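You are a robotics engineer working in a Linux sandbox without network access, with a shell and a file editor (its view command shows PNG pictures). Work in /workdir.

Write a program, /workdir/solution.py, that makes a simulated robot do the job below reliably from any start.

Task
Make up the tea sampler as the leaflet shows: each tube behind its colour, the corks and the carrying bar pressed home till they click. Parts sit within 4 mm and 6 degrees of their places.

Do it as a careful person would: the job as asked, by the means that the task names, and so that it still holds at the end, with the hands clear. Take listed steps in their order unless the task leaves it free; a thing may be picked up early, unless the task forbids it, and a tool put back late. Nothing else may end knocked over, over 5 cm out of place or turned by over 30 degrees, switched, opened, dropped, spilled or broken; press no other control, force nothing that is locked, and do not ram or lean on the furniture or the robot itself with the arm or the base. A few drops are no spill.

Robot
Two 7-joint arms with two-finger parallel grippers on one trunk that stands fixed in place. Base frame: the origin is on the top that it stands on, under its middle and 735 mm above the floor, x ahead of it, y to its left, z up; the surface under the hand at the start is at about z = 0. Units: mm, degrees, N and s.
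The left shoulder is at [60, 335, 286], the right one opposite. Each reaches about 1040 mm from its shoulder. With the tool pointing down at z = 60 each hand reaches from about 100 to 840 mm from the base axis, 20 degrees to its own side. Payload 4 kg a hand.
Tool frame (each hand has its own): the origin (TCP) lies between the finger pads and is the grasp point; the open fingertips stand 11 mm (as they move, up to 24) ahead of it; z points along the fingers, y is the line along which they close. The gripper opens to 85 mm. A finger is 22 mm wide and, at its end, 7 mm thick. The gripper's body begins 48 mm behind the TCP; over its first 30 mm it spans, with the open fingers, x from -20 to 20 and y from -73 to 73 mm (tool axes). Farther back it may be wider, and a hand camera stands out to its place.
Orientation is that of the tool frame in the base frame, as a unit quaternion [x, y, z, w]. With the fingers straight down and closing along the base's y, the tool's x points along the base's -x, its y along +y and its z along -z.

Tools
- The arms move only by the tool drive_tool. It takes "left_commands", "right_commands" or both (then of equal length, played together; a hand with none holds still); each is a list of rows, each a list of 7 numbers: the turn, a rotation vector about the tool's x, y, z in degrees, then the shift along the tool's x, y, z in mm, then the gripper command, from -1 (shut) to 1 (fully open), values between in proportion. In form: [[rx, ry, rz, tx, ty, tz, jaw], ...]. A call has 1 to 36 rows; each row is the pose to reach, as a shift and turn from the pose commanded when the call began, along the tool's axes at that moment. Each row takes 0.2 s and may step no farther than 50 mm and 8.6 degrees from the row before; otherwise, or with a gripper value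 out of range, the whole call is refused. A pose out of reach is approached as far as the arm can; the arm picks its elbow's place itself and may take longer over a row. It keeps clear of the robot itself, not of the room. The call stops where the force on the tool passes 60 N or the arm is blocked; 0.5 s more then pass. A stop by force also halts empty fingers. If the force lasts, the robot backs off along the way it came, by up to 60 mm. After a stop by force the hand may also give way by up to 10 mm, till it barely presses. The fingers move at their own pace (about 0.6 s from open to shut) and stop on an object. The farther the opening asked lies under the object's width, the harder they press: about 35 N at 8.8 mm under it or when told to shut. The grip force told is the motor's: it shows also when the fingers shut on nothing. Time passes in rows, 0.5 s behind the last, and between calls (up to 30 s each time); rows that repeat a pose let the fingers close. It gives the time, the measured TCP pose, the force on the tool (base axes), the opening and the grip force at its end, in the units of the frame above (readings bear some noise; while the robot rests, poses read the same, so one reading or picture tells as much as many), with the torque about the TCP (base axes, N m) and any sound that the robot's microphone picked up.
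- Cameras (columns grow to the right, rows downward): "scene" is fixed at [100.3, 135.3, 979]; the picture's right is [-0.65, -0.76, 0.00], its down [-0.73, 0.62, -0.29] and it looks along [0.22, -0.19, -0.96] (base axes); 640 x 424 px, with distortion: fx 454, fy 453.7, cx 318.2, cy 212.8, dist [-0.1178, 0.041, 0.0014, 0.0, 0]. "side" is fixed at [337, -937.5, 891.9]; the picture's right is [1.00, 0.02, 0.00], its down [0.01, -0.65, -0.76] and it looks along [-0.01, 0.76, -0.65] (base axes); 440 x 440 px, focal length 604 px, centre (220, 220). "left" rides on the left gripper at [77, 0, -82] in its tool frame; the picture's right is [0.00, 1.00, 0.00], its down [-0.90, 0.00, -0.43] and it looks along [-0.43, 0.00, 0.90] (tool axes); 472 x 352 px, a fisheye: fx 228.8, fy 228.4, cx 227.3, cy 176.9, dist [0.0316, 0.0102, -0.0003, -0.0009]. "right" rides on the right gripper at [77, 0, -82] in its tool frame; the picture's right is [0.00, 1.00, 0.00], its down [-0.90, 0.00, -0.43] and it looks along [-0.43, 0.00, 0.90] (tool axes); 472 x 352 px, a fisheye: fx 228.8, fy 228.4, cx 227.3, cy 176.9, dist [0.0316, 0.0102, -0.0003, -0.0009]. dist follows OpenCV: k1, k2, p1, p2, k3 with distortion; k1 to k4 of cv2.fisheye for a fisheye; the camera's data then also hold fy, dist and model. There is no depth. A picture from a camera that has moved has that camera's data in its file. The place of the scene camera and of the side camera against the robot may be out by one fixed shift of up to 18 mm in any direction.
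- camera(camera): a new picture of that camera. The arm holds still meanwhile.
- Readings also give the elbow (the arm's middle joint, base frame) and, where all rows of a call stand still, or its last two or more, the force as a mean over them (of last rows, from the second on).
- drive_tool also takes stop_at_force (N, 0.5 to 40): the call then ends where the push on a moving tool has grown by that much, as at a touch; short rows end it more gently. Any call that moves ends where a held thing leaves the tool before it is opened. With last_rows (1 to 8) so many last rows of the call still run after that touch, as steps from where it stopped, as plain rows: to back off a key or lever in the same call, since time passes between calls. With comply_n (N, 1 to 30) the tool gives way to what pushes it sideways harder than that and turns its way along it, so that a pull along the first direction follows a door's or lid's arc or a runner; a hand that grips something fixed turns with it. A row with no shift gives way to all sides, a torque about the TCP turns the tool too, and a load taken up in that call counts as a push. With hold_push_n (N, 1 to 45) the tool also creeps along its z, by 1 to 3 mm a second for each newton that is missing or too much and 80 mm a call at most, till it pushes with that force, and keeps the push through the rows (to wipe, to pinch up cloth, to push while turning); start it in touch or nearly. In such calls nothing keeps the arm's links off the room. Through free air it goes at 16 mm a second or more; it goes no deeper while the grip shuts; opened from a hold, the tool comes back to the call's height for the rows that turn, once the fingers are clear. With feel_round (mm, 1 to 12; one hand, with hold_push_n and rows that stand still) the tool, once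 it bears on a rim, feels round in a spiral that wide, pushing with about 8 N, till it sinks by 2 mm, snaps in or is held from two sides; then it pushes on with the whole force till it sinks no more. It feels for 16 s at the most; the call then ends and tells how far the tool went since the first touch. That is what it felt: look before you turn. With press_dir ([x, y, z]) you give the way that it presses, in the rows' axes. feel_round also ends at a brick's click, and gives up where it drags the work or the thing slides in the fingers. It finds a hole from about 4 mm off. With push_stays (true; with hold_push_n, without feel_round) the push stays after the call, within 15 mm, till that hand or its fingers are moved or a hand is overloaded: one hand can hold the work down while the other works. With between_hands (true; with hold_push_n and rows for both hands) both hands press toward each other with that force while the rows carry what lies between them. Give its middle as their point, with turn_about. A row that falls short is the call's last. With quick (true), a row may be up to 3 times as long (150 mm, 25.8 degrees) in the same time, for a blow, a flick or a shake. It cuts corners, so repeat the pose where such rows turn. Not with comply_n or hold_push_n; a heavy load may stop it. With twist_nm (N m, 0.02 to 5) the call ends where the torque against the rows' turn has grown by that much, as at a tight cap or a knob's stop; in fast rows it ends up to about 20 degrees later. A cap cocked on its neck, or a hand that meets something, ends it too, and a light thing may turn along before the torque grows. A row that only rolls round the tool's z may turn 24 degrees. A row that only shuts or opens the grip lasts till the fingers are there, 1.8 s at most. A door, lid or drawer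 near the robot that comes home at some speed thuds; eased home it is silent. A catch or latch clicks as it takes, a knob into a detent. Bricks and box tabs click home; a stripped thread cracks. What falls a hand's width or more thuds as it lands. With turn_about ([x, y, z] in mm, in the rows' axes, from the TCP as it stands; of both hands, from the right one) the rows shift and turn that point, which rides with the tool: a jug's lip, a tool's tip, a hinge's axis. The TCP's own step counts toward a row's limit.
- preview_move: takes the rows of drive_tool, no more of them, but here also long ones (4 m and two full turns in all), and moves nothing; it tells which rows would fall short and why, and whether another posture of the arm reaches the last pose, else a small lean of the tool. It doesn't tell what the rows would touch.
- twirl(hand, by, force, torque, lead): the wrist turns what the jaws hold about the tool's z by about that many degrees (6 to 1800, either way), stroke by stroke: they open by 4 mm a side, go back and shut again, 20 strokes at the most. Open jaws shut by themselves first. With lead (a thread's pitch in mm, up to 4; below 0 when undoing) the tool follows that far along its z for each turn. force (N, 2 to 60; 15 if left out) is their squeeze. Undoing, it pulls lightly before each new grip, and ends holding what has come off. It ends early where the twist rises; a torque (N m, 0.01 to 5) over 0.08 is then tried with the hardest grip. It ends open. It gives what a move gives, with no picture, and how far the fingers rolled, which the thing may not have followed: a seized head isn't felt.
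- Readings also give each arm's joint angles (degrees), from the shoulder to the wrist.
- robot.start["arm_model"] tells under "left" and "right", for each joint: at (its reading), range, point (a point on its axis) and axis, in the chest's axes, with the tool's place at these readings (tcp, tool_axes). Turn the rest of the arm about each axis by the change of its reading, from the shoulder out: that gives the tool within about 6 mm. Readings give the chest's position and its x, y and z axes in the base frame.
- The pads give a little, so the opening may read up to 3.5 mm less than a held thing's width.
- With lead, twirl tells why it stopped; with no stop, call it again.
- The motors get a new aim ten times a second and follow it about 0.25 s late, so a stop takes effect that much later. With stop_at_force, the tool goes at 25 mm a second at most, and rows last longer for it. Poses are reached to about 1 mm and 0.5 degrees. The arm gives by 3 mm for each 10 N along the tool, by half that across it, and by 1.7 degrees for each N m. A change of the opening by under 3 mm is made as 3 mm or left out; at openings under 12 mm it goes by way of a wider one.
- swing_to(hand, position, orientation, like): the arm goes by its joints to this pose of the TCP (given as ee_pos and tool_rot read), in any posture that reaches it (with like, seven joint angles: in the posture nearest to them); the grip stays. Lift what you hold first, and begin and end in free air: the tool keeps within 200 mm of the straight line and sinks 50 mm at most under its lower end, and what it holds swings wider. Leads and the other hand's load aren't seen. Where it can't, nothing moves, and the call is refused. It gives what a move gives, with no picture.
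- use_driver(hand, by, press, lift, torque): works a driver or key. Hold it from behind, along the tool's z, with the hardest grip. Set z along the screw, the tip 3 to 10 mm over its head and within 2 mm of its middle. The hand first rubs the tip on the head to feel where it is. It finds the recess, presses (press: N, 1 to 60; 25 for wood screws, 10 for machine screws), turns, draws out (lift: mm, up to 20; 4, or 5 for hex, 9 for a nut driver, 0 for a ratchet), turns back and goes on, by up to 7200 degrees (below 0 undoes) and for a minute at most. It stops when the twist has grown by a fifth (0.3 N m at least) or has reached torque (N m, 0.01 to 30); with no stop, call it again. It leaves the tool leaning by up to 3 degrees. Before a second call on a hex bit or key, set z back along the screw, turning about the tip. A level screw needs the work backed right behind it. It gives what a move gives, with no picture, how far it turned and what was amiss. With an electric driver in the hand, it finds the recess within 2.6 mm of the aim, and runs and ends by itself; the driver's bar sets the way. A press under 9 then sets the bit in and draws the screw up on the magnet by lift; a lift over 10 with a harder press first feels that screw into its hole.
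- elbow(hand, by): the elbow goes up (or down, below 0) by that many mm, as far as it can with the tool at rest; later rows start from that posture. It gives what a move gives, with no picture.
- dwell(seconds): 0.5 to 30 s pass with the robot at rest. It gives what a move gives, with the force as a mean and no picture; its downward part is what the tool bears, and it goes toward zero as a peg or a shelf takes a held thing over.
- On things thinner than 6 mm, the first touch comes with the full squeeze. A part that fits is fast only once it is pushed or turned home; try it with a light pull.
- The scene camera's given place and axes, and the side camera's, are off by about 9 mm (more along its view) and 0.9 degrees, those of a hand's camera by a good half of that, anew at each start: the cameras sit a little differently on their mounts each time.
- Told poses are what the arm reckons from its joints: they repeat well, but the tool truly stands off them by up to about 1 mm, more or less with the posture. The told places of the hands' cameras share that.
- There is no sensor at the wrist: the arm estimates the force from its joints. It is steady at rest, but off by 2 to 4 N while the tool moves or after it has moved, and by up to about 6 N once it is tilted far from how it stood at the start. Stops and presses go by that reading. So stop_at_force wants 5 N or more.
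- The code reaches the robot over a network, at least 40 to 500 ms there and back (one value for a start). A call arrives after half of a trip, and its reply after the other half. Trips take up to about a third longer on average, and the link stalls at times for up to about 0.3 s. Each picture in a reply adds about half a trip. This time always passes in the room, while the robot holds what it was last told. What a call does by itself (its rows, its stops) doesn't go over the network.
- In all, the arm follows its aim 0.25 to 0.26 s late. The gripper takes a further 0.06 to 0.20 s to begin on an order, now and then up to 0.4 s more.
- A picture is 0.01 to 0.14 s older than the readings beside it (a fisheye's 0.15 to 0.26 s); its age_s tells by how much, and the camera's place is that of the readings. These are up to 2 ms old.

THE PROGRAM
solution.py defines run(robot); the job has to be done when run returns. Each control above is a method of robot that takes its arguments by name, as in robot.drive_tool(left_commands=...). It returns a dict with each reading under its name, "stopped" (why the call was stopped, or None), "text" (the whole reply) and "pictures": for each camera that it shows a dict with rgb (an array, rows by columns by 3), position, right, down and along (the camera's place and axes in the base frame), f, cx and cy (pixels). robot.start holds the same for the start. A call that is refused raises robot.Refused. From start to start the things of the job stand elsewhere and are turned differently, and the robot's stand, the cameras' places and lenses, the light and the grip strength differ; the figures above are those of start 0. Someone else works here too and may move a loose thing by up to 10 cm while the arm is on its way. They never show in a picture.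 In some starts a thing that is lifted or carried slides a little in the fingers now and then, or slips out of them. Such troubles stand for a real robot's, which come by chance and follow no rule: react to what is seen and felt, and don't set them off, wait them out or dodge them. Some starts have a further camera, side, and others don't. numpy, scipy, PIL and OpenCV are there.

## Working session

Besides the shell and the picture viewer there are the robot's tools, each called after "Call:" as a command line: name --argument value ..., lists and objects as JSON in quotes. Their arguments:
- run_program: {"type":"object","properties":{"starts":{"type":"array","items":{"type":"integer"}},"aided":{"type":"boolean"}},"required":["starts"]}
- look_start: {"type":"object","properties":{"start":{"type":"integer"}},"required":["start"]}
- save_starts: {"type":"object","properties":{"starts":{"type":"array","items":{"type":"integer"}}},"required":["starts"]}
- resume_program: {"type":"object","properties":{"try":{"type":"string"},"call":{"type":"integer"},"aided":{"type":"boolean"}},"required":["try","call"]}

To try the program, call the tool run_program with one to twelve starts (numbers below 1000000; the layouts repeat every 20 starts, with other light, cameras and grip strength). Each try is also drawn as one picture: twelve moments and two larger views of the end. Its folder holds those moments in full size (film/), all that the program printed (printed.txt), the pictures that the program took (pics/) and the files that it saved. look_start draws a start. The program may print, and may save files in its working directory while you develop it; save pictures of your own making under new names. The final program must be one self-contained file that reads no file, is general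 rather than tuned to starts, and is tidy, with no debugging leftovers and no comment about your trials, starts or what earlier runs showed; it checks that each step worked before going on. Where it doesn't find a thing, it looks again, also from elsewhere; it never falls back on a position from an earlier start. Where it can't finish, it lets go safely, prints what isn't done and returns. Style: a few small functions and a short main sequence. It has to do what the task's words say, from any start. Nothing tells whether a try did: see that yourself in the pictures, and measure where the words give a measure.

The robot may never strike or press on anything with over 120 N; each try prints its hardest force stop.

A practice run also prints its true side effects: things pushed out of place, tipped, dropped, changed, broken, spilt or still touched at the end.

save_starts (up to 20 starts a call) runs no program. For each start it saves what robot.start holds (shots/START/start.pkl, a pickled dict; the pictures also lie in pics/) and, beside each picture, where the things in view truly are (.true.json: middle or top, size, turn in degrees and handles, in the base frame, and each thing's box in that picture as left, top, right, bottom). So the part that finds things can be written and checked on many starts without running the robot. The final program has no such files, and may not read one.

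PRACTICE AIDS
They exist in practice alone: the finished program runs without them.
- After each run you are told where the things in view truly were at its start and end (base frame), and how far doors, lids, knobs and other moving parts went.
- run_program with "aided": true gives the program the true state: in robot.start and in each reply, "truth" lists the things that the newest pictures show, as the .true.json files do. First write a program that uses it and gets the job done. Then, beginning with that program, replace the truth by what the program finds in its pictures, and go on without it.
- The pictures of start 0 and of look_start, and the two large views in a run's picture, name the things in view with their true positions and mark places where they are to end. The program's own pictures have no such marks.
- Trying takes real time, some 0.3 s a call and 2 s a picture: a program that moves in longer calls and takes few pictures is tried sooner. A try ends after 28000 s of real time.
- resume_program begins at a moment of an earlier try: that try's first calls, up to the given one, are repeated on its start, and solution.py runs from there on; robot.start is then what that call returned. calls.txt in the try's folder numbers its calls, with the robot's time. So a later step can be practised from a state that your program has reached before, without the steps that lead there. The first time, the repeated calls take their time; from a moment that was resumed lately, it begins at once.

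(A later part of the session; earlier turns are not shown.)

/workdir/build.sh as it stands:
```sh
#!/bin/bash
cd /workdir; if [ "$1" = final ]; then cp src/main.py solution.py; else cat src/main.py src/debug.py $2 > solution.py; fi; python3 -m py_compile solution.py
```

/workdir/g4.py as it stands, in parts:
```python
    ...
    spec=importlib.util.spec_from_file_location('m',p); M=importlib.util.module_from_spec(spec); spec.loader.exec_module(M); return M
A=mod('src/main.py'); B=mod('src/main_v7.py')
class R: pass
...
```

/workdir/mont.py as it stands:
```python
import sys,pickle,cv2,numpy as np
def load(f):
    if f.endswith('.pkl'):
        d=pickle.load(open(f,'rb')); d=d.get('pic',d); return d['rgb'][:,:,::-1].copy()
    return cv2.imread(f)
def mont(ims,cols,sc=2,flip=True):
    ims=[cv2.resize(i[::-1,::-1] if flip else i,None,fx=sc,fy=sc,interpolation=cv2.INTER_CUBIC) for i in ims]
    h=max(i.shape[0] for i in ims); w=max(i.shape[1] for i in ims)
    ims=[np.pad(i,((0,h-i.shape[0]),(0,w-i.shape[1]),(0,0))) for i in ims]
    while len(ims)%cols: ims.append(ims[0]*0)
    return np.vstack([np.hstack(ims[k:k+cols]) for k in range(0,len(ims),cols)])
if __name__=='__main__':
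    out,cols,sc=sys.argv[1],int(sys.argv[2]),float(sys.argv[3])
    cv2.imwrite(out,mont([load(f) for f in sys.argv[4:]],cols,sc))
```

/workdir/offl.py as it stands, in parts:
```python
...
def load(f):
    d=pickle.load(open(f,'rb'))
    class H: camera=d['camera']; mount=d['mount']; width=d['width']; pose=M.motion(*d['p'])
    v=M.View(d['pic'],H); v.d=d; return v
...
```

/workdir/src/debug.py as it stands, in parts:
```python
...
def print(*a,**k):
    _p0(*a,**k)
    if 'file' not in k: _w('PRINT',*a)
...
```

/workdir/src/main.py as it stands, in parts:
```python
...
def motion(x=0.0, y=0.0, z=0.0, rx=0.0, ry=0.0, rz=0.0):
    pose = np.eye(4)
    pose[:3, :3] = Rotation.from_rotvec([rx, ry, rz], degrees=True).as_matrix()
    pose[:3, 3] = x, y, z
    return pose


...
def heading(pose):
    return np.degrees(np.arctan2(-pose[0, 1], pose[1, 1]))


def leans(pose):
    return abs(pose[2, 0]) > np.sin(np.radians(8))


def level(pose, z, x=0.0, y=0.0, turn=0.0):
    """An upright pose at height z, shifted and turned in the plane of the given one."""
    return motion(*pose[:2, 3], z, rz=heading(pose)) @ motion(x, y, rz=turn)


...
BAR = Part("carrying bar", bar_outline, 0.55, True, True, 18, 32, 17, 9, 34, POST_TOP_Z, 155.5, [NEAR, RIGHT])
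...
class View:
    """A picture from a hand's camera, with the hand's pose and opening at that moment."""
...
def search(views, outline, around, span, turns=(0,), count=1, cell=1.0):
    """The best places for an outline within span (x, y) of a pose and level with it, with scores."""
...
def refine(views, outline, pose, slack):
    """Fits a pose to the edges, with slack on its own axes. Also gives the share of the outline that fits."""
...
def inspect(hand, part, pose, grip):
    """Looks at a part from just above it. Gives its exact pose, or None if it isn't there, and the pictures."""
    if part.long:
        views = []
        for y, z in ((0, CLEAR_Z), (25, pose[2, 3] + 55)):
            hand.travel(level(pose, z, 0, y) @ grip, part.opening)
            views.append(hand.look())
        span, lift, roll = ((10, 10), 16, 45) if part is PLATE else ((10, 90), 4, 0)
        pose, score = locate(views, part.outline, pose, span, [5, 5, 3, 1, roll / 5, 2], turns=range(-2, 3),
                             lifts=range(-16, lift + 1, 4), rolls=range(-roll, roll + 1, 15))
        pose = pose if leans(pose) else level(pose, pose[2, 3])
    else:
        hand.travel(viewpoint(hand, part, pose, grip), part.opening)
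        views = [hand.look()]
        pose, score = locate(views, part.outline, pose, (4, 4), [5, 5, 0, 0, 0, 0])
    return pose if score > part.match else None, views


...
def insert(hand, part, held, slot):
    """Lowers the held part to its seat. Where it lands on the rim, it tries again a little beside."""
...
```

```bash
cd /workdir; n=$(grep -n "RES dropped (\[225.0, -2.0, 21.0\]" runs/057_start131/log.txt | cut -d: -f1); tail -n +$n runs/057_start131/log.txt | grep "locate\|pick\|RES\|PIC.*inspect\|tip_over" | cut -c1-220 | head -60; P=$(tail -n +$n runs/057_start131/log.txt | grep "PIC.*\(inspect\|find\)" | head -4 | awk '{print "runs/057_start131/"$3".pkl"}'); python3 mont.py /tmp/m.png 2 1.6 $P
```

```text
RES dropped ([225.0, -2.0, 21.0], 61, -90.0)
#591 PIC 129_r_inspect
#594 PIC 130_r_inspect
    locate bar_outline [224.15  -6.79  49.35   0.66  -0.    -0.16] score 0.64 d [ 0.5  -5.99 15.35  0.66 -0.    0.01] TRUE carrying bar d [-0.85 -4.79 16.35] yaw -90.0 tilt 61
#595 1664.6 r pick  {'stop_at_force': 12} [224.1, -7.5, 84.5] F [-1.0, 0.3, -0.2] w 32.5 0.1 el [ 196 -180  655] j 50 29 -18 120 16 34 11 
#596 1666.6 r pick  {'stop_at_force': 8} [224.3, -6.8, 58.0] F [-1.8, 0.3, 0.7] w 32.5 0.1 el [ 205 -159  642] j 51 32 -16 121 18 29 10 
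#597 1667.9 r pick   [224.3, -6.8, 58.0] F [-1.8, 0.3, 0.7] w 0.0 24.2 el [ 205 -159  642] j 51 32 -16 121 18 29 10 
#598 1669.3 r pick   [224.3, -6.8, 58.0] F [-1.8, 0.3, 0.7] w 32.0 0.0 el [ 205 -159  642] j 51 32 -16 121 18 29 10 
RES   0 the fingers missed it ([225.0, -2.0, 21.0], 61, -90.0)
#609 PIC 135_r_inspect
#612 PIC 136_r_inspect
    locate bar_outline [223.92  -6.88  50.13   0.46  -0.    -0.2 ] score 0.63 d [ 0.27 -6.08 16.13  0.46 -0.   -0.03] TRUE carrying bar d [-1.08 -4.88 17.13] yaw -90.0 tilt 61
#613 1695.8 r pick  {'stop_at_force': 12} [224.0, -6.6, 85.0] F [-1.3, 0.0, -0.7] w 32.0 0.0 el [ 196 -181  655] j 49 29 -18 120 16 34 11 
#614 1697.8 r pick  {'stop_at_force': 8} [224.3, -6.5, 59.0] F [-0.8, -0.7, 0.3] w 32.0 0.0 el [ 205 -160  642] j 51 32 -16 121 18 29 9 
#615 1699.3 r pick   [224.3, -6.6, 58.9] F [-0.8, -0.8, 0.2] w 0.0 23.8 el [ 205 -160  642] j 51 32 -16 121 18 29 9 
#616 1700.7 r pick   [224.3, -6.6, 58.8] F [-0.8, -0.8, 0.3] w 32.0 0.0 el [ 205 -160  642] j 51 32 -16 121 18 29 9 
RES   1 the fingers missed it ([225.0, -2.0, 21.0], 61, -90.0)
#627 PIC 141_r_inspect
#630 PIC 142_r_inspect
    locate bar_outline [235.93   0.31  24.34  -0.8    0.    -0.11] score 0.59 d [ 6.26 -0.35 -9.66 -0.8  -0.    0.06] TRUE carrying bar d [10.93  2.31 -8.66] yaw -90.0 tilt 61
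#631 1727.3 r pick  {'stop_at_force': 12} [235.3, 0.3, 59.5] F [-0.1, 0.1, 1.1] w 32.5 0.1 el [ 261 -181  624] j 38 37 -34 118 35 35 -6 
#632 1728.8 r pick  {'stop_at_force': 8} [235.6, 0.6, 50.7] F [-0.6, -0.7, 2.2] w 32.5 0.4 el [ 264 -174  620] j 39 38 -32 118 36 34 -7 ['stopped in row 4 (right hand): touch']
RES   2 the fingers didn't get down  ([225.0, -2.0, 21.0], 60, -90.0)
#644 PIC 147_r_inspect
#647 PIC 148_r_inspect
    locate bar_outline [224.08  -6.94  50.53   0.47  -0.    -0.22] score 0.63 d [ 0.44 -6.13 16.53  0.47  0.   -0.05] TRUE carrying bar d [-0.92 -4.94 17.53] yaw -90.0 tilt 61
#648 1757.1 r pick  {'stop_at_force': 12} [224.2, -6.9, 85.1] F [0.3, -1.4, 0.7] w 31.6 0.0 el [ 260 -207  635] j 33 34 -41 119 36 39 -8 
#649 1759.1 r pick  {'stop_at_force': 8} [224.4, -7.0, 59.3] F [0.4, -1.6, 1.2] w 31.6 0.0 el [ 267 -187  623] j 36 37 -37 120 39 35 -11 
#650 1760.4 r pick   [224.1, -7.0, 59.4] F [0.5, -1.7, 1.0] w 0.0 24.4 el [ 265 -186  624] j 37 37 -37 120 39 35 -12 
#651 1761.8 r pick   [224.1, -7.0, 59.3] F [0.5, -1.7, 0.9] w 32.0 0.0 el [ 265 -186  624] j 37 37 -37 120 39 35 -12 
RES   3 the fingers missed it ([225.0, -2.0, 21.0], 61, -90.0)
#662 PIC 153_r_inspect
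#665 PIC 154_r_inspect
    locate bar_outline [223.83  -6.99  49.82   0.46  -0.    -0.24] score 0.62 d [ 0.18 -6.18 15.82  0.46  0.   -0.08] TRUE carrying bar d [-1.17 -4.99 16.82] yaw -90.0 tilt 61
#666 1788.8 r pick  {'stop_at_force': 12} [224.1, -7.2, 84.5] F [-0.7, -0.6, 0.8] w 32.5 0.0 el [ 278 -212  626] j 30 37 -47 119 41 42 -13 
#667 1790.8 r pick  {'stop_at_force': 8} [223.6, -7.4, 58.8] F [-0.6, 0.0, 1.2] w 32.5 0.0 el [ 285 -193  614] j 33 39 -43 120 44 38 -16 
#668 1792.3 r pick   [223.7, -7.4, 58.9] F [-0.7, -0.1, 1.2] w 0.0 23.8 el [ 285 -193  614] j 33 39 -43 120 44 38 -16 
#669 1793.7 r pick   [223.7, -7.4, 58.8] F [-0.6, 0.0, 1.2] w 32.0 0.0 el [ 285 -193  614] j 33 39 -43 120 44 38 -16 
RES   4 the fingers missed it ([225.0, -2.0, 21.0], 61, -90.0)
#680 PIC 159_r_inspect
#683 PIC 160_r_inspect
    locate bar_outline [225.14  -7.07  51.18   0.77  -0.    -0.27] score 0.59 d [-4.5  -7.76 17.18  0.77 -0.   -0.11] TRUE carrying bar d [ 0.14 -5.07 18.18] yaw -90.0 tilt 61
#684 1819.7 r pick  {'stop_at_force': 12} [224.9, -7.4, 86.0] F [-0.5, 0.1, 0.7] w 32.5 0.1 el [ 285 -217  623] j 28 37 -49 119 43 43 -16 
#685 1821.8 r pick  {'stop_at_force': 8} [224.8, -7.5, 60.1] F [-0.3, -0.5, 0.4] w 32.5 0.1 el [ 292 -198  611] j 31 40 -45 120 47 39 -19 
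#686 1823.2 r pick   [224.8, -7.4, 60.1] F [-0.3, -0.4, 0.4] w 0.0 24.1 el [ 291 -198  611] j 31 40 -45 120 47 39 -19 
#687 1824.7 r pick   [224.8, -7.5, 60.1] F [-0.3, -0.4, 0.3] w 32.0 0.0 el [ 291 -198  611] j 31 40 -45 120 47 39 -19 
RES   5 the fingers missed it ([225.0, -2.0, 21.0], 61, -90.0)
#698 PIC 165_r_inspect
#701 PIC 166_r_inspect
    locate bar_outline [223.57  -6.93  50.21   0.53  -0.    -0.21] score 0.62 d [-0.08 -6.13 16.21  0.53 -0.   -0.05] TRUE carrying bar d [-1.43 -4.93 17.21] yaw -90.0 tilt 61
#702 1850.8 r pick  {'stop_at_force': 12} [223.8, -6.7, 85.4] F [-0.8, -0.1, 0.4] w 31.6 0.1 el [ 288 -216  620] j 28 38 -50 119 43 43 -16 
#703 1852.8 r pick  {'stop_at_force': 8} [223.4, -7.3, 59.2] F [-1.3, -0.5, 1.0] w 31.6 0.0 el [ 295 -197  609] j 31 40 -46 120 47 39 -19 
#704 1854.2 r pick   [223.4, -7.3, 59.2] F [-1.3, -0.4, 0.9] w 0.0 25.0 el [ 295 -197  609] j 31 40 -46 120 47 39 -19 
#705 1855.7 r pick   [223.4, -7.3, 59.2] F [-1.4, -0.5, 1.0] w 32.0 0.2 el [ 295 -197  609] j 31 40 -46 120 47 39 -19 
RES   6 the fingers missed it ([225.0, -2.0, 21.0], 61, -90.0)
#716 PIC 171_r_inspect
#719 PIC 172_r_inspect
    locate bar_outline [223.68  -6.61  49.17   0.52  -0.    -0.3 ] score 0.63 d [ 0.03 -5.8  15.17  0.52 -0.   -0.14] TRUE carrying bar d [-1.32 -4.61 16.17] yaw -90.0 tilt 61
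#720 1881.7 r pick  {'stop_at_force': 12} [223.4, -6.5, 84.6] F [-1.4, 0.4, 0.5] w 31.6 0.1 el [ 293 -217  618] j 28 39 -51 119 44 44 -17 
#721 1883.7 r pick  {'stop_at_force': 8} [223.6, -6.5, 57.8] F [-0.9, -1.6, -0.2] w 31.6 0.0 el [ 300 -198  605] j 30 41 -47 120 48 40 -20 
```

View /tmp/m.png

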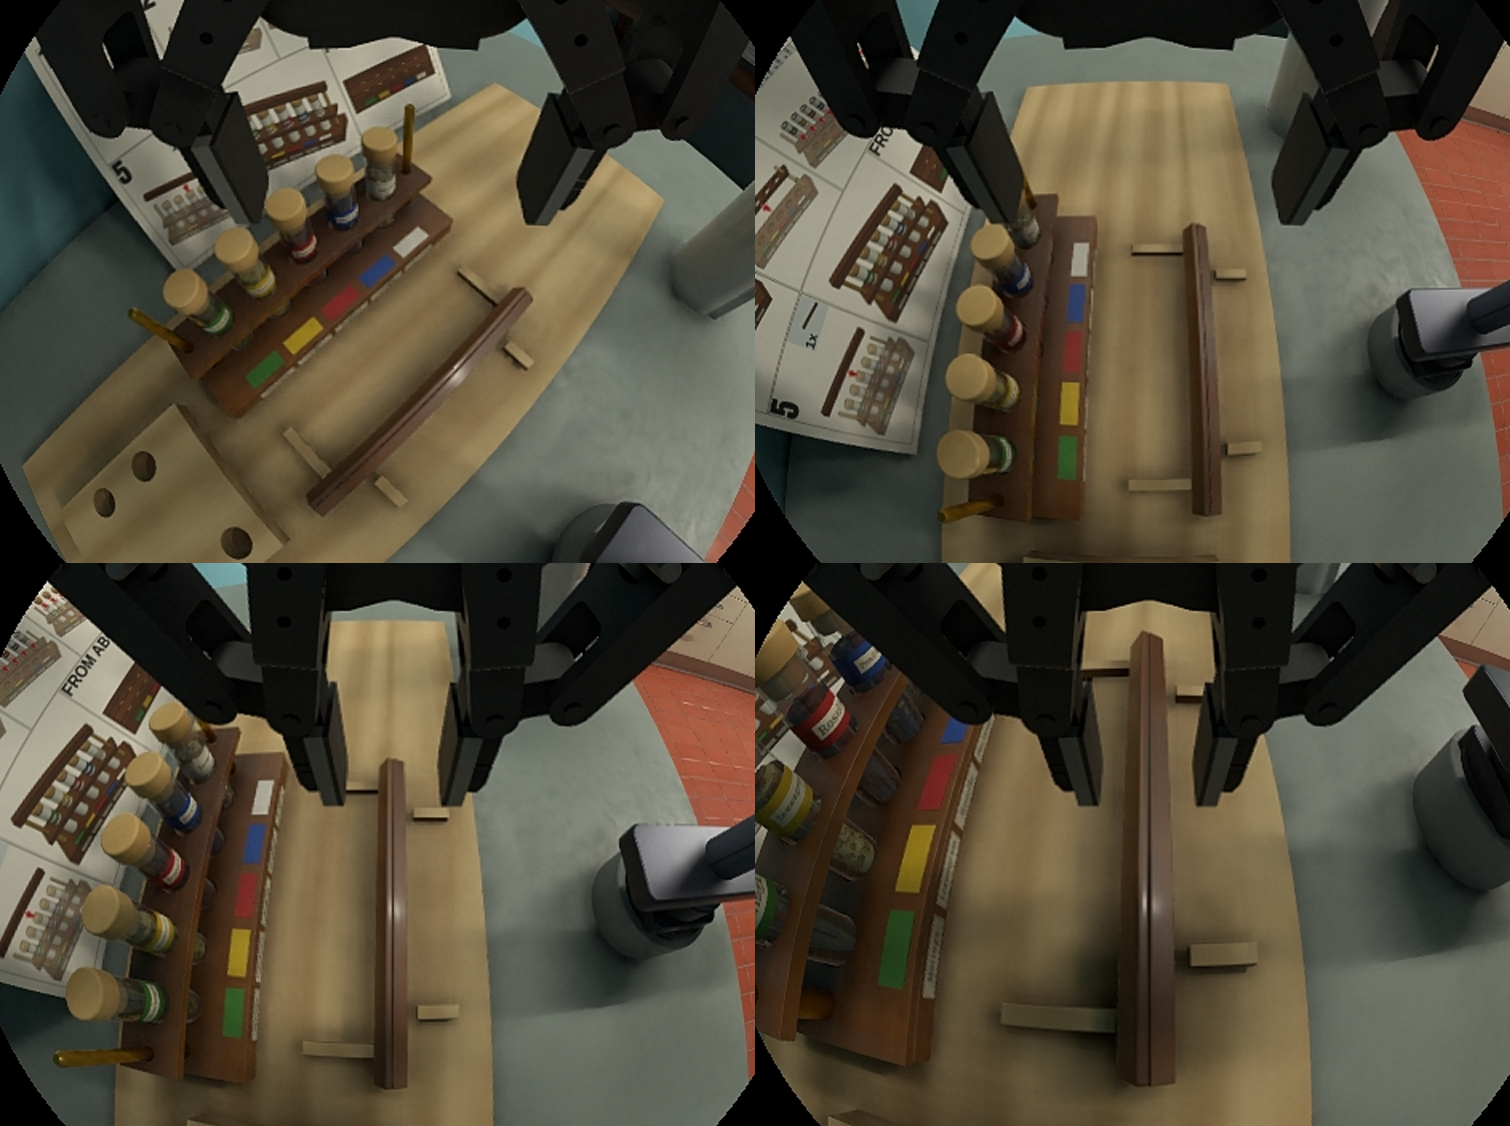

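```bash
cd /workdir; python3 - <<'EOF'
p='src/main.py'; s=open(p).read()
def rep(a,b):
    global s
    assert s.count(a)==1,a
    s=s.replace(a,b)
rep('''        pose = pose if leans(pose) else level(pose, pose[2, 3])
''','''        if part is BAR and pose[2, 3] > BAR.rest_z + 6:     # it lies on its edge, so it looks wider and nearer
            pose, _ = refine(views, part.outline, level(pose, BAR.rest_z - 4), [5, 5, 0, 0, 0, 2])
        pose = pose if leans(pose) else level(pose, pose[2, 3])
''')
open(p,'w').write(s)
EOF
n=$(grep -n "RES dropped (\[225.0, -2.0, 21.0\]" runs/057_start131/log.txt | cut -d: -f1); sed -n "$((n-2)),$((n+4))p" runs/057_start131/log.txt | cut -c1-120; awk '$2>1632 && $2<1652' runs/057_start131/calls.txt; cat x5.py; grep -B14 "RES   0 the fingers missed" runs/057_start131/log.txt | grep "locate bar\|pick" | cut -c1-170
```

```text
#583 1644.2 r let_go   [216.9, 0.8, 161.8] F [-1.6, 0.0, 0.4] w 30.0 0.0 el [ 237 -221  652] j 34 30 -42 105 18 60 8 ['h
#584 1645.7 r run   [216.9, 0.6, 250.2] F [-0.5, 0.3, 1.1] w 30.0 0.1 el [ 165 -282  691] j 28 16 -46 104 13 65 12 
RES dropped ([225.0, -2.0, 21.0], 61, -90.0)
#585 1648.0 r find swing_to  [217.0, 0.4, 250.1] F [-0.7, -0.3, 0.8] w 30.0 0.0 el [ 128 -269  697] j 46 13 -23 104 6 64
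#586 1650.0 r find   [271.1, -3.5, 240.0] F [-1.0, -0.3, 0.6] w 85.2 0.1 el [ 166 -265  688] j 34 18 -29 101 10 64 68 
#587 PIC 127_r_find
#588 1652.2 r find   [270.9, -4.0, 240.4] F [-0.2, -0.9, 1.1] w 85.2 0.1 el [ 151 -259  690] j 41 16 -21 102 6 63 26 
967 1633.2 s drive_tool
968 1635.2 s drive_tool
969 1636.6 s drive_tool
970 1637.9 s drive_tool
971 1638.0 s camera
972 1638.2 s camera
973 1639.9 s drive_tool
974 1642.6 s drive_tool
975 1644.2 s drive_tool
976 1645.7 s drive_tool
977 1645.8 s camera
978 1646.0 s camera
979 1648.0 s swing_to
980 1650.0 s drive_tool
981 1650.1 s camera


import random as _rd
def _st(robot,name):
    T=[t for t in robot.camera(camera='right')['truth']+robot.camera(camera='scene')['truth'] if t['name']==name]
    return (T[0]['centre'],T[0]['tilt'],T[0]['yaw']) if T else None
def run(robot):
    _rd.seed(SEED)
    hand = Hand(robot, "right", -90)
    hand.travel(motion(330,-30,300,rz=-45),85)
    prepare(hand,sight_rack(hand.look(),motion(400),(250,350)))
    for k in range(DROPS+1):
        if k==DROPS:
            fit_all(hand,BAR,[0]); hand.park(); _w('RES end',_st(robot,'carrying bar')); return
        for attempt in range(12):
            try:
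                held,slot=fetch(hand,BAR,[0],attempt); t=_st(robot,'carrying bar')
                if t and t[1]>20: raise Setback('WRONG WAY UP')
                _w('RES got',attempt,t); break
            except Setback as e: put_back(hand,BAR); _w('RES  ',attempt,str(e)[:28],_st(robot,'carrying bar'))
        else: hand.rise(240); return
        hand.rise(203)
        at=level(hand.rack,_rd.uniform(*ZR),_rd.uniform(*XR),_rd.uniform(-15,15),_rd.uniform(-95,-85))@motion(rx=_rd.uniform(-15,15),ry=_rd.uniform(-10,10))
        with suppress(Setback): hand.move(at)
        hand.let_go(); hand.adrift=True; hand.move(level(hand.aim,250)); _w('RES dropped',_st(robot,'carrying bar'))
SEED,DROPS,ZR,XR=2,14,(120,203),(-185,-125)
    locate bar_outline [229.88   5.22  22.07  -0.5    0.    -0.76] score 0.61 d [  4.7    1.54 -11.93  -0.5   -0.    -0.59] TRUE carrying bar d [  3.88   2.22 -11.93] yaw
#149 805.1 r pick  {'stop_at_force': 12} [229.6, 5.3, 57.9] F [-0.4, -0.2, 1.5] w 31.6 0.1 el [ 204 -152  639] j 52 33 -14 118 16 30 11 
#150 807.1 r pick  {'stop_at_force': 8} [230.0, 5.4, 32.3] F [-1.2, -0.7, 1.4] w 31.6 0.0 el [ 212 -131  624] j 54 37 -12 119 17 26 10 
#151 808.4 r pick   [230.0, 5.4, 32.8] F [-1.0, -1.3, 3.5] w 24.4 29.9 el [ 212 -132  625] j 54 36 -12 119 17 26 10 
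#152 809.8 r pick   [229.9, 5.3, 32.2] F [-1.2, -0.9, 2.2] w 32.0 0.1 el [ 212 -131  624] j 54 37 -12 119 17 26 10 
    locate bar_outline [227.5    0.88  16.53  -0.94  -0.01   0.62] score 0.65 d [  2.33   1.7  -17.47  -0.94  -0.01   0.79] TRUE carrying bar d [  3.5    2.88 -17.47] yaw
#353 1187.0 r pick  {'stop_at_force': 12} [227.5, 1.0, 58.2] F [-0.2, 0.7, 1.3] w 31.6 0.1 el [ 211 -158  639] j 50 33 -17 120 19 30 10 
#354 1189.1 r pick  {'stop_at_force': 8} [227.8, 0.9, 32.6] F [-0.4, 0.8, 2.2] w 31.6 0.1 el [ 218 -137  625] j 52 36 -15 120 20 25 8 
#355 1190.5 r pick   [227.7, 0.6, 32.9] F [0.2, 0.4, 3.0] w 24.4 30.0 el [ 217 -137  625] j 52 36 -15 120 20 25 8 
#356 1191.8 r pick   [227.6, 0.6, 32.4] F [-1.0, 0.6, 2.7] w 32.0 0.2 el [ 217 -137  625] j 52 36 -15 120 21 25 8 
    locate bar_outline [218.65 -15.07  28.3   -0.39   0.    -0.58] score 0.70 d [-1.98 -2.28 -5.7  -0.39 -0.   -0.42] TRUE carrying bar d [ 2.65 -0.07 -5.7 ] yaw -90.0 ti
#446 1365.2 r pick  {'stop_at_force': 12} [218.9, -14.9, 63.3] F [0.0, 0.2, 0.5] w 31.6 0.0 el [ 201 -167  648] j 51 31 -16 122 17 29 9 
#447 1367.2 r pick  {'stop_at_force': 8} [218.6, -15.0, 37.4] F [-1.1, -0.6, -0.3] w 31.6 0.0 el [ 208 -145  633] j 53 34 -14 124 19 24 7 
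#448 1368.7 r pick   [218.4, -15.2, 37.4] F [-0.9, -1.1, 1.1] w 24.0 29.7 el [ 208 -145  633] j 53 34 -14 124 19 24 7 
#449 1369.9 r pick   [218.4, -15.2, 37.4] F [-1.1, -0.9, -0.2] w 32.5 0.1 el [ 208 -145  633] j 53 34 -14 124 19 24 7 
    locate bar_outline [224.15  -6.79  49.35   0.66  -0.    -0.16] score 0.64 d [ 0.5  -5.99 15.35  0.66 -0.    0.01] TRUE carrying bar d [-0.85 -4.79 16.35] yaw -90.0 ti
#595 1664.6 r pick  {'stop_at_force': 12} [224.1, -7.5, 84.5] F [-1.0, 0.3, -0.2] w 32.5 0.1 el [ 196 -180  655] j 50 29 -18 120 16 34 11 
#596 1666.6 r pick  {'stop_at_force': 8} [224.3, -6.8, 58.0] F [-1.8, 0.3, 0.7] w 32.5 0.1 el [ 205 -159  642] j 51 32 -16 121 18 29 10 
#597 1667.9 r pick   [224.3, -6.8, 58.0] F [-1.8, 0.3, 0.7] w 0.0 24.2 el [ 205 -159  642] j 51 32 -16 121 18 29 10 
#598 1669.3 r pick   [224.3, -6.8, 58.0] F [-1.8, 0.3, 0.7] w 32.0 0.0 el [ 205 -159  642] j 51 32 -16 121 18 29 10 
```

```bash
cd /workdir; sed 's/SEED,DROPS,ZR,XR=2,14/SEED,DROPS,ZR,XR=2,0/' x5.py > x5b.py; ./build.sh dev x5b.py
```

```text
(no output)
```

Call:
resume_program --try "057_start131" --call 979 --aided true

```text
start 131: the program crashed; ended at 1647 s after 0 calls; force stops 0; side effects: sampler handle was dropped, not set down; picture: runs/059_start131/film.png
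truly, at the start (base frame, mm): hole plate middle [263.0, 13.0, 21.0], turned -92.0 degrees; green tea tube middle [241.0, 196.0, 57.0], turned -90.0 degrees; yellow tea tube middle [241.0, 316.0, 57.0], turned -90.0 degrees; red tea tube middle [341.0, 226.0, 57.0], turned -90.0 degrees; blue tea tube middle [241.0, 256.0, 57.0], turned -90.0 degrees; white tea tube middle [341.0, 286.0, 57.0], turned -90.0 degrees; cork middle [236.0, -194.0, 22.0], turned -42.0 degrees; cork middle [251.0, -264.0, 22.0], turned -90.0 degrees; cork middle [251.0, -324.0, 22.0], turned -90.0 degrees; cork middle [331.0, -234.0, 22.0], turned -90.0 degrees; cork middle [331.0, -294.0, 22.0], turned -90.0 degrees; carrying bar middle [191.0, -4.0, 26.0], turned -90.0 degrees; sampler leaflet middle [574.0, -116.0, 133.0], turned -92.0 degrees; sampler rack middle [363.0, -4.0, 79.0], turned -90.0 degrees; sampler work board middle [301.0, -4.0, 16.0], turned -90.0 degrees
truly, at the end (base frame, mm): hole plate middle [371.0, -4.0, 71.0], turned -90.0 degrees; green tea tube middle [371.0, 82.0, 75.0], turned -90.0 degrees; yellow tea tube middle [371.0, 39.0, 75.0], turned -90.0 degrees; red tea tube middle [372.0, -4.0, 75.0], turned -90.0 degrees; blue tea tube middle [372.0, -47.0, 75.0], turned -90.0 degrees; white tea tube middle [372.0, -90.0, 75.0], turned -90.0 degrees; cork middle [372.0, -47.0, 123.0], turned -101.0 degrees; cork middle [372.0, -4.0, 123.0], turned -151.0 degrees; cork middle [371.0, 82.0, 123.0], turned -119.0 degrees; cork middle [372.0, -90.0, 123.0], turned -90.0 degrees; cork middle [371.0, 39.0, 123.0], turned -90.0 degrees; carrying bar middle [216.0, 0.0, 18.0], turned -90.0 degrees; sampler work board middle [301.0, -4.0, 16.0], turned -90.0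 degrees; sampler rack middle [364.0, -4.0, 79.0], turned -90.0 degrees; sampler leaflet middle [574.0, -116.0, 133.0], turned -92.0 degrees
Traceback (most recent call last):
  File "solution.py", line 953, in run
    hand = Hand(robot, "right", -90)
  File "solution.py", line 326, in __init__
    self.camera = between(self.pose, camera_pose(robot.start["pictures"][side]))
                                                 ~~~~~~~~~~~~~~~~~~~~~~~^^^^^^
KeyError: 'right'
```

```bash
cd /workdir; d=$(ls -d runs/* | tail -1); echo $d; grep "locate bar\|pick \|PRINT\|RES" $d/log.txt | cut -c1-190 | head -50
```

```text
runs/059_start131
```

```bash
cd /workdir; sed 's/SEED,DROPS,ZR,XR=.*/SEED,DROPS,ZR,XR=5,10,(58,70),(-146,-139)/; s/_rd.uniform(-95,-85))@motion(rx=_rd.uniform(-15,15),ry=_rd.uniform(-10,10))/-90)@motion(rx=_rd.uniform(-12,12))/; s/with suppress(Setback): hand.move(at)/with suppress(Setback): hand.travel(at,clear=203)/' x5.py > x5b.py; tail -4 x5b.py; ./build.sh dev x5b.py
```

```text
        at=level(hand.rack,_rd.uniform(*ZR),_rd.uniform(*XR),_rd.uniform(-15,15),-90)@motion(rx=_rd.uniform(-12,12))
        with suppress(Setback): hand.travel(at,clear=203)
        hand.let_go(); hand.adrift=True; hand.move(level(hand.aim,250)); _w('RES dropped',_st(robot,'carrying bar'))
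SEED,DROPS,ZR,XR=5,10,(58,70),(-146,-139)
```

Call:
resume_program --try "028_start131" --call 320 --aided true

```text
start 131: the program ran to its end; ended at 1599 s after 582 calls; force stops 0; side effects: none; picture: runs/060_start131/film.png
truly, at the start (base frame, mm): hole plate middle [263.0, 13.0, 21.0], turned -92.0 degrees; green tea tube middle [241.0, 196.0, 57.0], turned -90.0 degrees; yellow tea tube middle [241.0, 316.0, 57.0], turned -90.0 degrees; red tea tube middle [341.0, 226.0, 57.0], turned -90.0 degrees; blue tea tube middle [241.0, 256.0, 57.0], turned -90.0 degrees; white tea tube middle [341.0, 286.0, 57.0], turned -90.0 degrees; cork middle [236.0, -194.0, 22.0], turned -42.0 degrees; cork middle [251.0, -264.0, 22.0], turned -90.0 degrees; cork middle [251.0, -324.0, 22.0], turned -90.0 degrees; cork middle [331.0, -234.0, 22.0], turned -90.0 degrees; cork middle [331.0, -294.0, 22.0], turned -90.0 degrees; carrying bar middle [191.0, -4.0, 26.0], turned -90.0 degrees; sampler leaflet middle [574.0, -116.0, 133.0], turned -92.0 degrees; sampler rack middle [363.0, -4.0, 79.0], turned -90.0 degrees; sampler work board middle [301.0, -4.0, 16.0], turned -90.0 degrees
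truly, at the end (base frame, mm): hole plate middle [371.0, -4.0, 71.0], turned -90.0 degrees; green tea tube middle [371.0, 82.0, 75.0], turned -90.0 degrees; yellow tea tube middle [371.0, 39.0, 75.0], turned -90.0 degrees; red tea tube middle [372.0, -4.0, 75.0], turned -90.0 degrees; blue tea tube middle [372.0, -48.0, 75.0], turned -90.0 degrees; white tea tube middle [372.0, -90.0, 75.0], turned -90.0 degrees; cork middle [372.0, -48.0, 123.0], turned -101.0 degrees; cork middle [372.0, -4.0, 123.0], turned -151.0 degrees; cork middle [371.0, 82.0, 123.0], turned -119.0 degrees; cork middle [372.0, -90.0, 123.0], turned -90.0 degrees; cork middle [371.0, 39.0, 123.0], turned -90.0 degrees; carrying bar middle [371.0, -4.0, 147.0], turned -90.0 degrees; sampler leaflet middle [574.0, -116.0, 133.0], turned -92.0 degrees; sampler work board middle [301.0, -4.0, 16.0], turned -90.0 degrees; sampler rack middle [364.0, -4.0, 79.0], turned -90.0 degrees
carrying bar: it lay the wrong way up and has been given a quarter turn
```

```bash
cd /workdir; d=$(ls -d runs/* | tail -1); echo $d; grep "PRINT\|RES" $d/log.txt | cut -c1-190 | head -70
```

```text
runs/060_start131
RES got 0 ([190.0, -4.0, 56.0], 0, -90.0)
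RES dropped ([226.0, 5.0, 21.0], 32, -90.0)
RES   0 the fingers missed it ([227.0, 5.0, 18.0], 0, -90.0)
RES got 1 ([226.0, 5.0, 48.0], 0, -91.0)
RES dropped ([218.0, -19.0, 18.0], 90, -90.0)
RES   0 it lay the wrong way up and  ([293.0, -275.0, 18.0], 0, -150.0)
RES got 1 ([294.0, -275.0, 48.0], 0, -150.0)
RES dropped ([225.0, 8.0, 18.0], 0, -89.0)
RES got 0 ([225.0, 8.0, 47.0], 0, -89.0)
RES dropped ([218.0, -5.0, 18.0], 90, -92.0)
RES   0 it lay the wrong way up and  ([294.0, -274.0, 18.0], 0, -150.0)
RES got 1 ([293.0, -274.0, 48.0], 0, -150.0)
RES dropped ([215.0, -10.0, 18.0], 90, -90.0)
RES   0 it lay the wrong way up and  ([293.0, -275.0, 18.0], 0, -150.0)
RES got 1 ([293.0, -274.0, 48.0], 0, -150.0)
RES dropped ([222.0, 5.0, 18.0], 0, -90.0)
RES got 0 ([221.0, 5.0, 47.0], 0, -90.0)
RES dropped ([218.0, -20.0, 18.0], 90, -91.0)
RES   0 it lay the wrong way up and  ([293.0, -275.0, 18.0], 0, -150.0)
RES got 1 ([293.0, -275.0, 48.0], 0, -150.0)
RES dropped ([216.0, 10.0, 18.0], 90, -89.0)
RES   0 it lay the wrong way up and  ([293.0, -275.0, 18.0], 0, -150.0)
RES got 1 ([293.0, -274.0, 48.0], 0, -150.0)
RES dropped ([218.0, -2.0, 18.0], 90, -90.0)
RES   0 it lay the wrong way up and  ([293.0, -275.0, 18.0], 0, -150.0)
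RES got 1 ([293.0, -274.0, 48.0], 0, -150.0)
RES dropped ([221.0, 2.0, 18.0], 90, -90.0)
PRINT carrying bar: it lay the wrong way up and has been given a quarter turn
RES end ([371.0, -4.0, 147.0], 0, -90.0)
```

```bash
cd /workdir; cat offl.py | head -30; python3 - <<'EOF'
import sys,pickle,glob,re,numpy as np
sys.path.insert(0,'src'); import main as M
np.set_printoptions(precision=1,suppress=True)
def view(f):
    d=pickle.load(open(f,'rb'))
    class H: pass
    h=H(); h.camera,h.mount,h.width=d['camera'],d['mount'],d['width']; h.pose=M.motion(*d['p'])
    return M.View(d['pic'],h)
for a,b in ((129,130),(135,136),(147,148),(153,154),(159,160)):
    V=[view(f'runs/057_start131/{k}_r_inspect.pkl') for k in (a,b)]
    p,_=M.refine(V,M.bar_outline,M.motion(224.1,-6.9,30,rz=-0.2),[5,5,0,0,0,2]); print(p[:3,3],M.heading(p).round(1))
Z=[]
for f in glob.glob('runs/04[45]_*/log.txt')+glob.glob('runs/050_*/log.txt')+glob.glob('runs/028_*/log.txt'):
    for l in open(f):
        m=re.search(r'locate bar_outline \[(.*?)\]',l)
        if m and float(m.group(1).split()[2])<100: Z.append(float(m.group(1).split()[2])); break
print(len(Z),min(Z),max(Z))
EOF
```

```text
import pickle,glob,numpy as np,importlib.util,sys
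spec=importlib.util.spec_from_file_location('m','/workdir/src/main.py'); M=importlib.util.module_from_spec(spec); spec.loader.exec_module(M)
np.set_printoptions(precision=2,suppress=True,linewidth=200)
def load(f):
    d=pickle.load(open(f,'rb'))
    class H: camera=d['camera']; mount=d['mount']; width=d['width']; pose=M.motion(*d['p'])
    v=M.View(d['pic'],H); v.d=d; return v
def six(p): return np.r_[p[:3,3],M.Rotation.from_matrix(p[:3,:3]).as_rotvec(degrees=True)]
def true(v,name): return [t for t in v.d['truth'] if name in t['name']]
def pairs(run,tag):
    fs=sorted(glob.glob(f'{run}/*_r_{tag}.pkl')); n=lambda f:int(f.split('/')[-1][:3])
    return [(a,b) for a,b in zip(fs,fs[1:]) if n(b)==n(a)+1]
[222.3  -2.2  30. ] -0.2
[225.7  -2.1  30. ] -0.3
[225.8  -2.3  30. ] -0.4
[225.8  -2.6  30. ] -0.3
[222.3  -2.1  30. ] -0.2
48 31.33 34.28
```

```bash
cd /workdir; cp src/main.py src/main_v8.py; ./build.sh final; cmp solution.py src/main.py; awk 'length>120' solution.py; wc -l solution.py; grep -n "truth\|open(\|pickle" solution.py; sed -n 14,32p solution.py
```

```text
874 solution.py

# The kit. A part's frame lies in the middle of its top, with y along its length; the rack's
# lies in its middle pocket, with the labels toward -x.
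BOARD_Z, RACK_Z, POST_TOP_Z = 9.0, 33.0, 149.0
SLOTS = 43.0 * np.arange(-2, 3)
POST_Y, LABEL_X = 118.0, -39.0
BASE, ROW = (-7.3, 42.5, 135.0), (0.0, 0.0, POST_Y)     # blocks: middle x, half width, half length
BAR_REST = (-180.3, 9.0, 130.0)
MIDFIELD, BOARD = (-70.3, 130.0, 380.0), (-70.3, 155.0, 405.0)      # well within the board, and just round it
FRONT, NEAR, LEFT, RIGHT, CORNER = (-110, 0), (-170, 0), (-80, 260), (-80, -265), (-170, -230)     # its areas
WALL_X = 17.6           # the middle of the plate's wall beside a hole
FINGER_REACH = 23.0     # the fingertips stand this far beyond the TCP
CLEAR_Z = 200.0         # an empty hand passes over everything at this height
SWING_Z = 240.0         # and at this one it may also sink, as when the arm changes its posture
LEAST_REACH = 250.0     # the elbow can't fold the wrist nearer to the shoulder
FOOT_ROOM = 92.0        # nor can the fingers work nearer to the middle of the arm's foot


class Setback(Exception):
```

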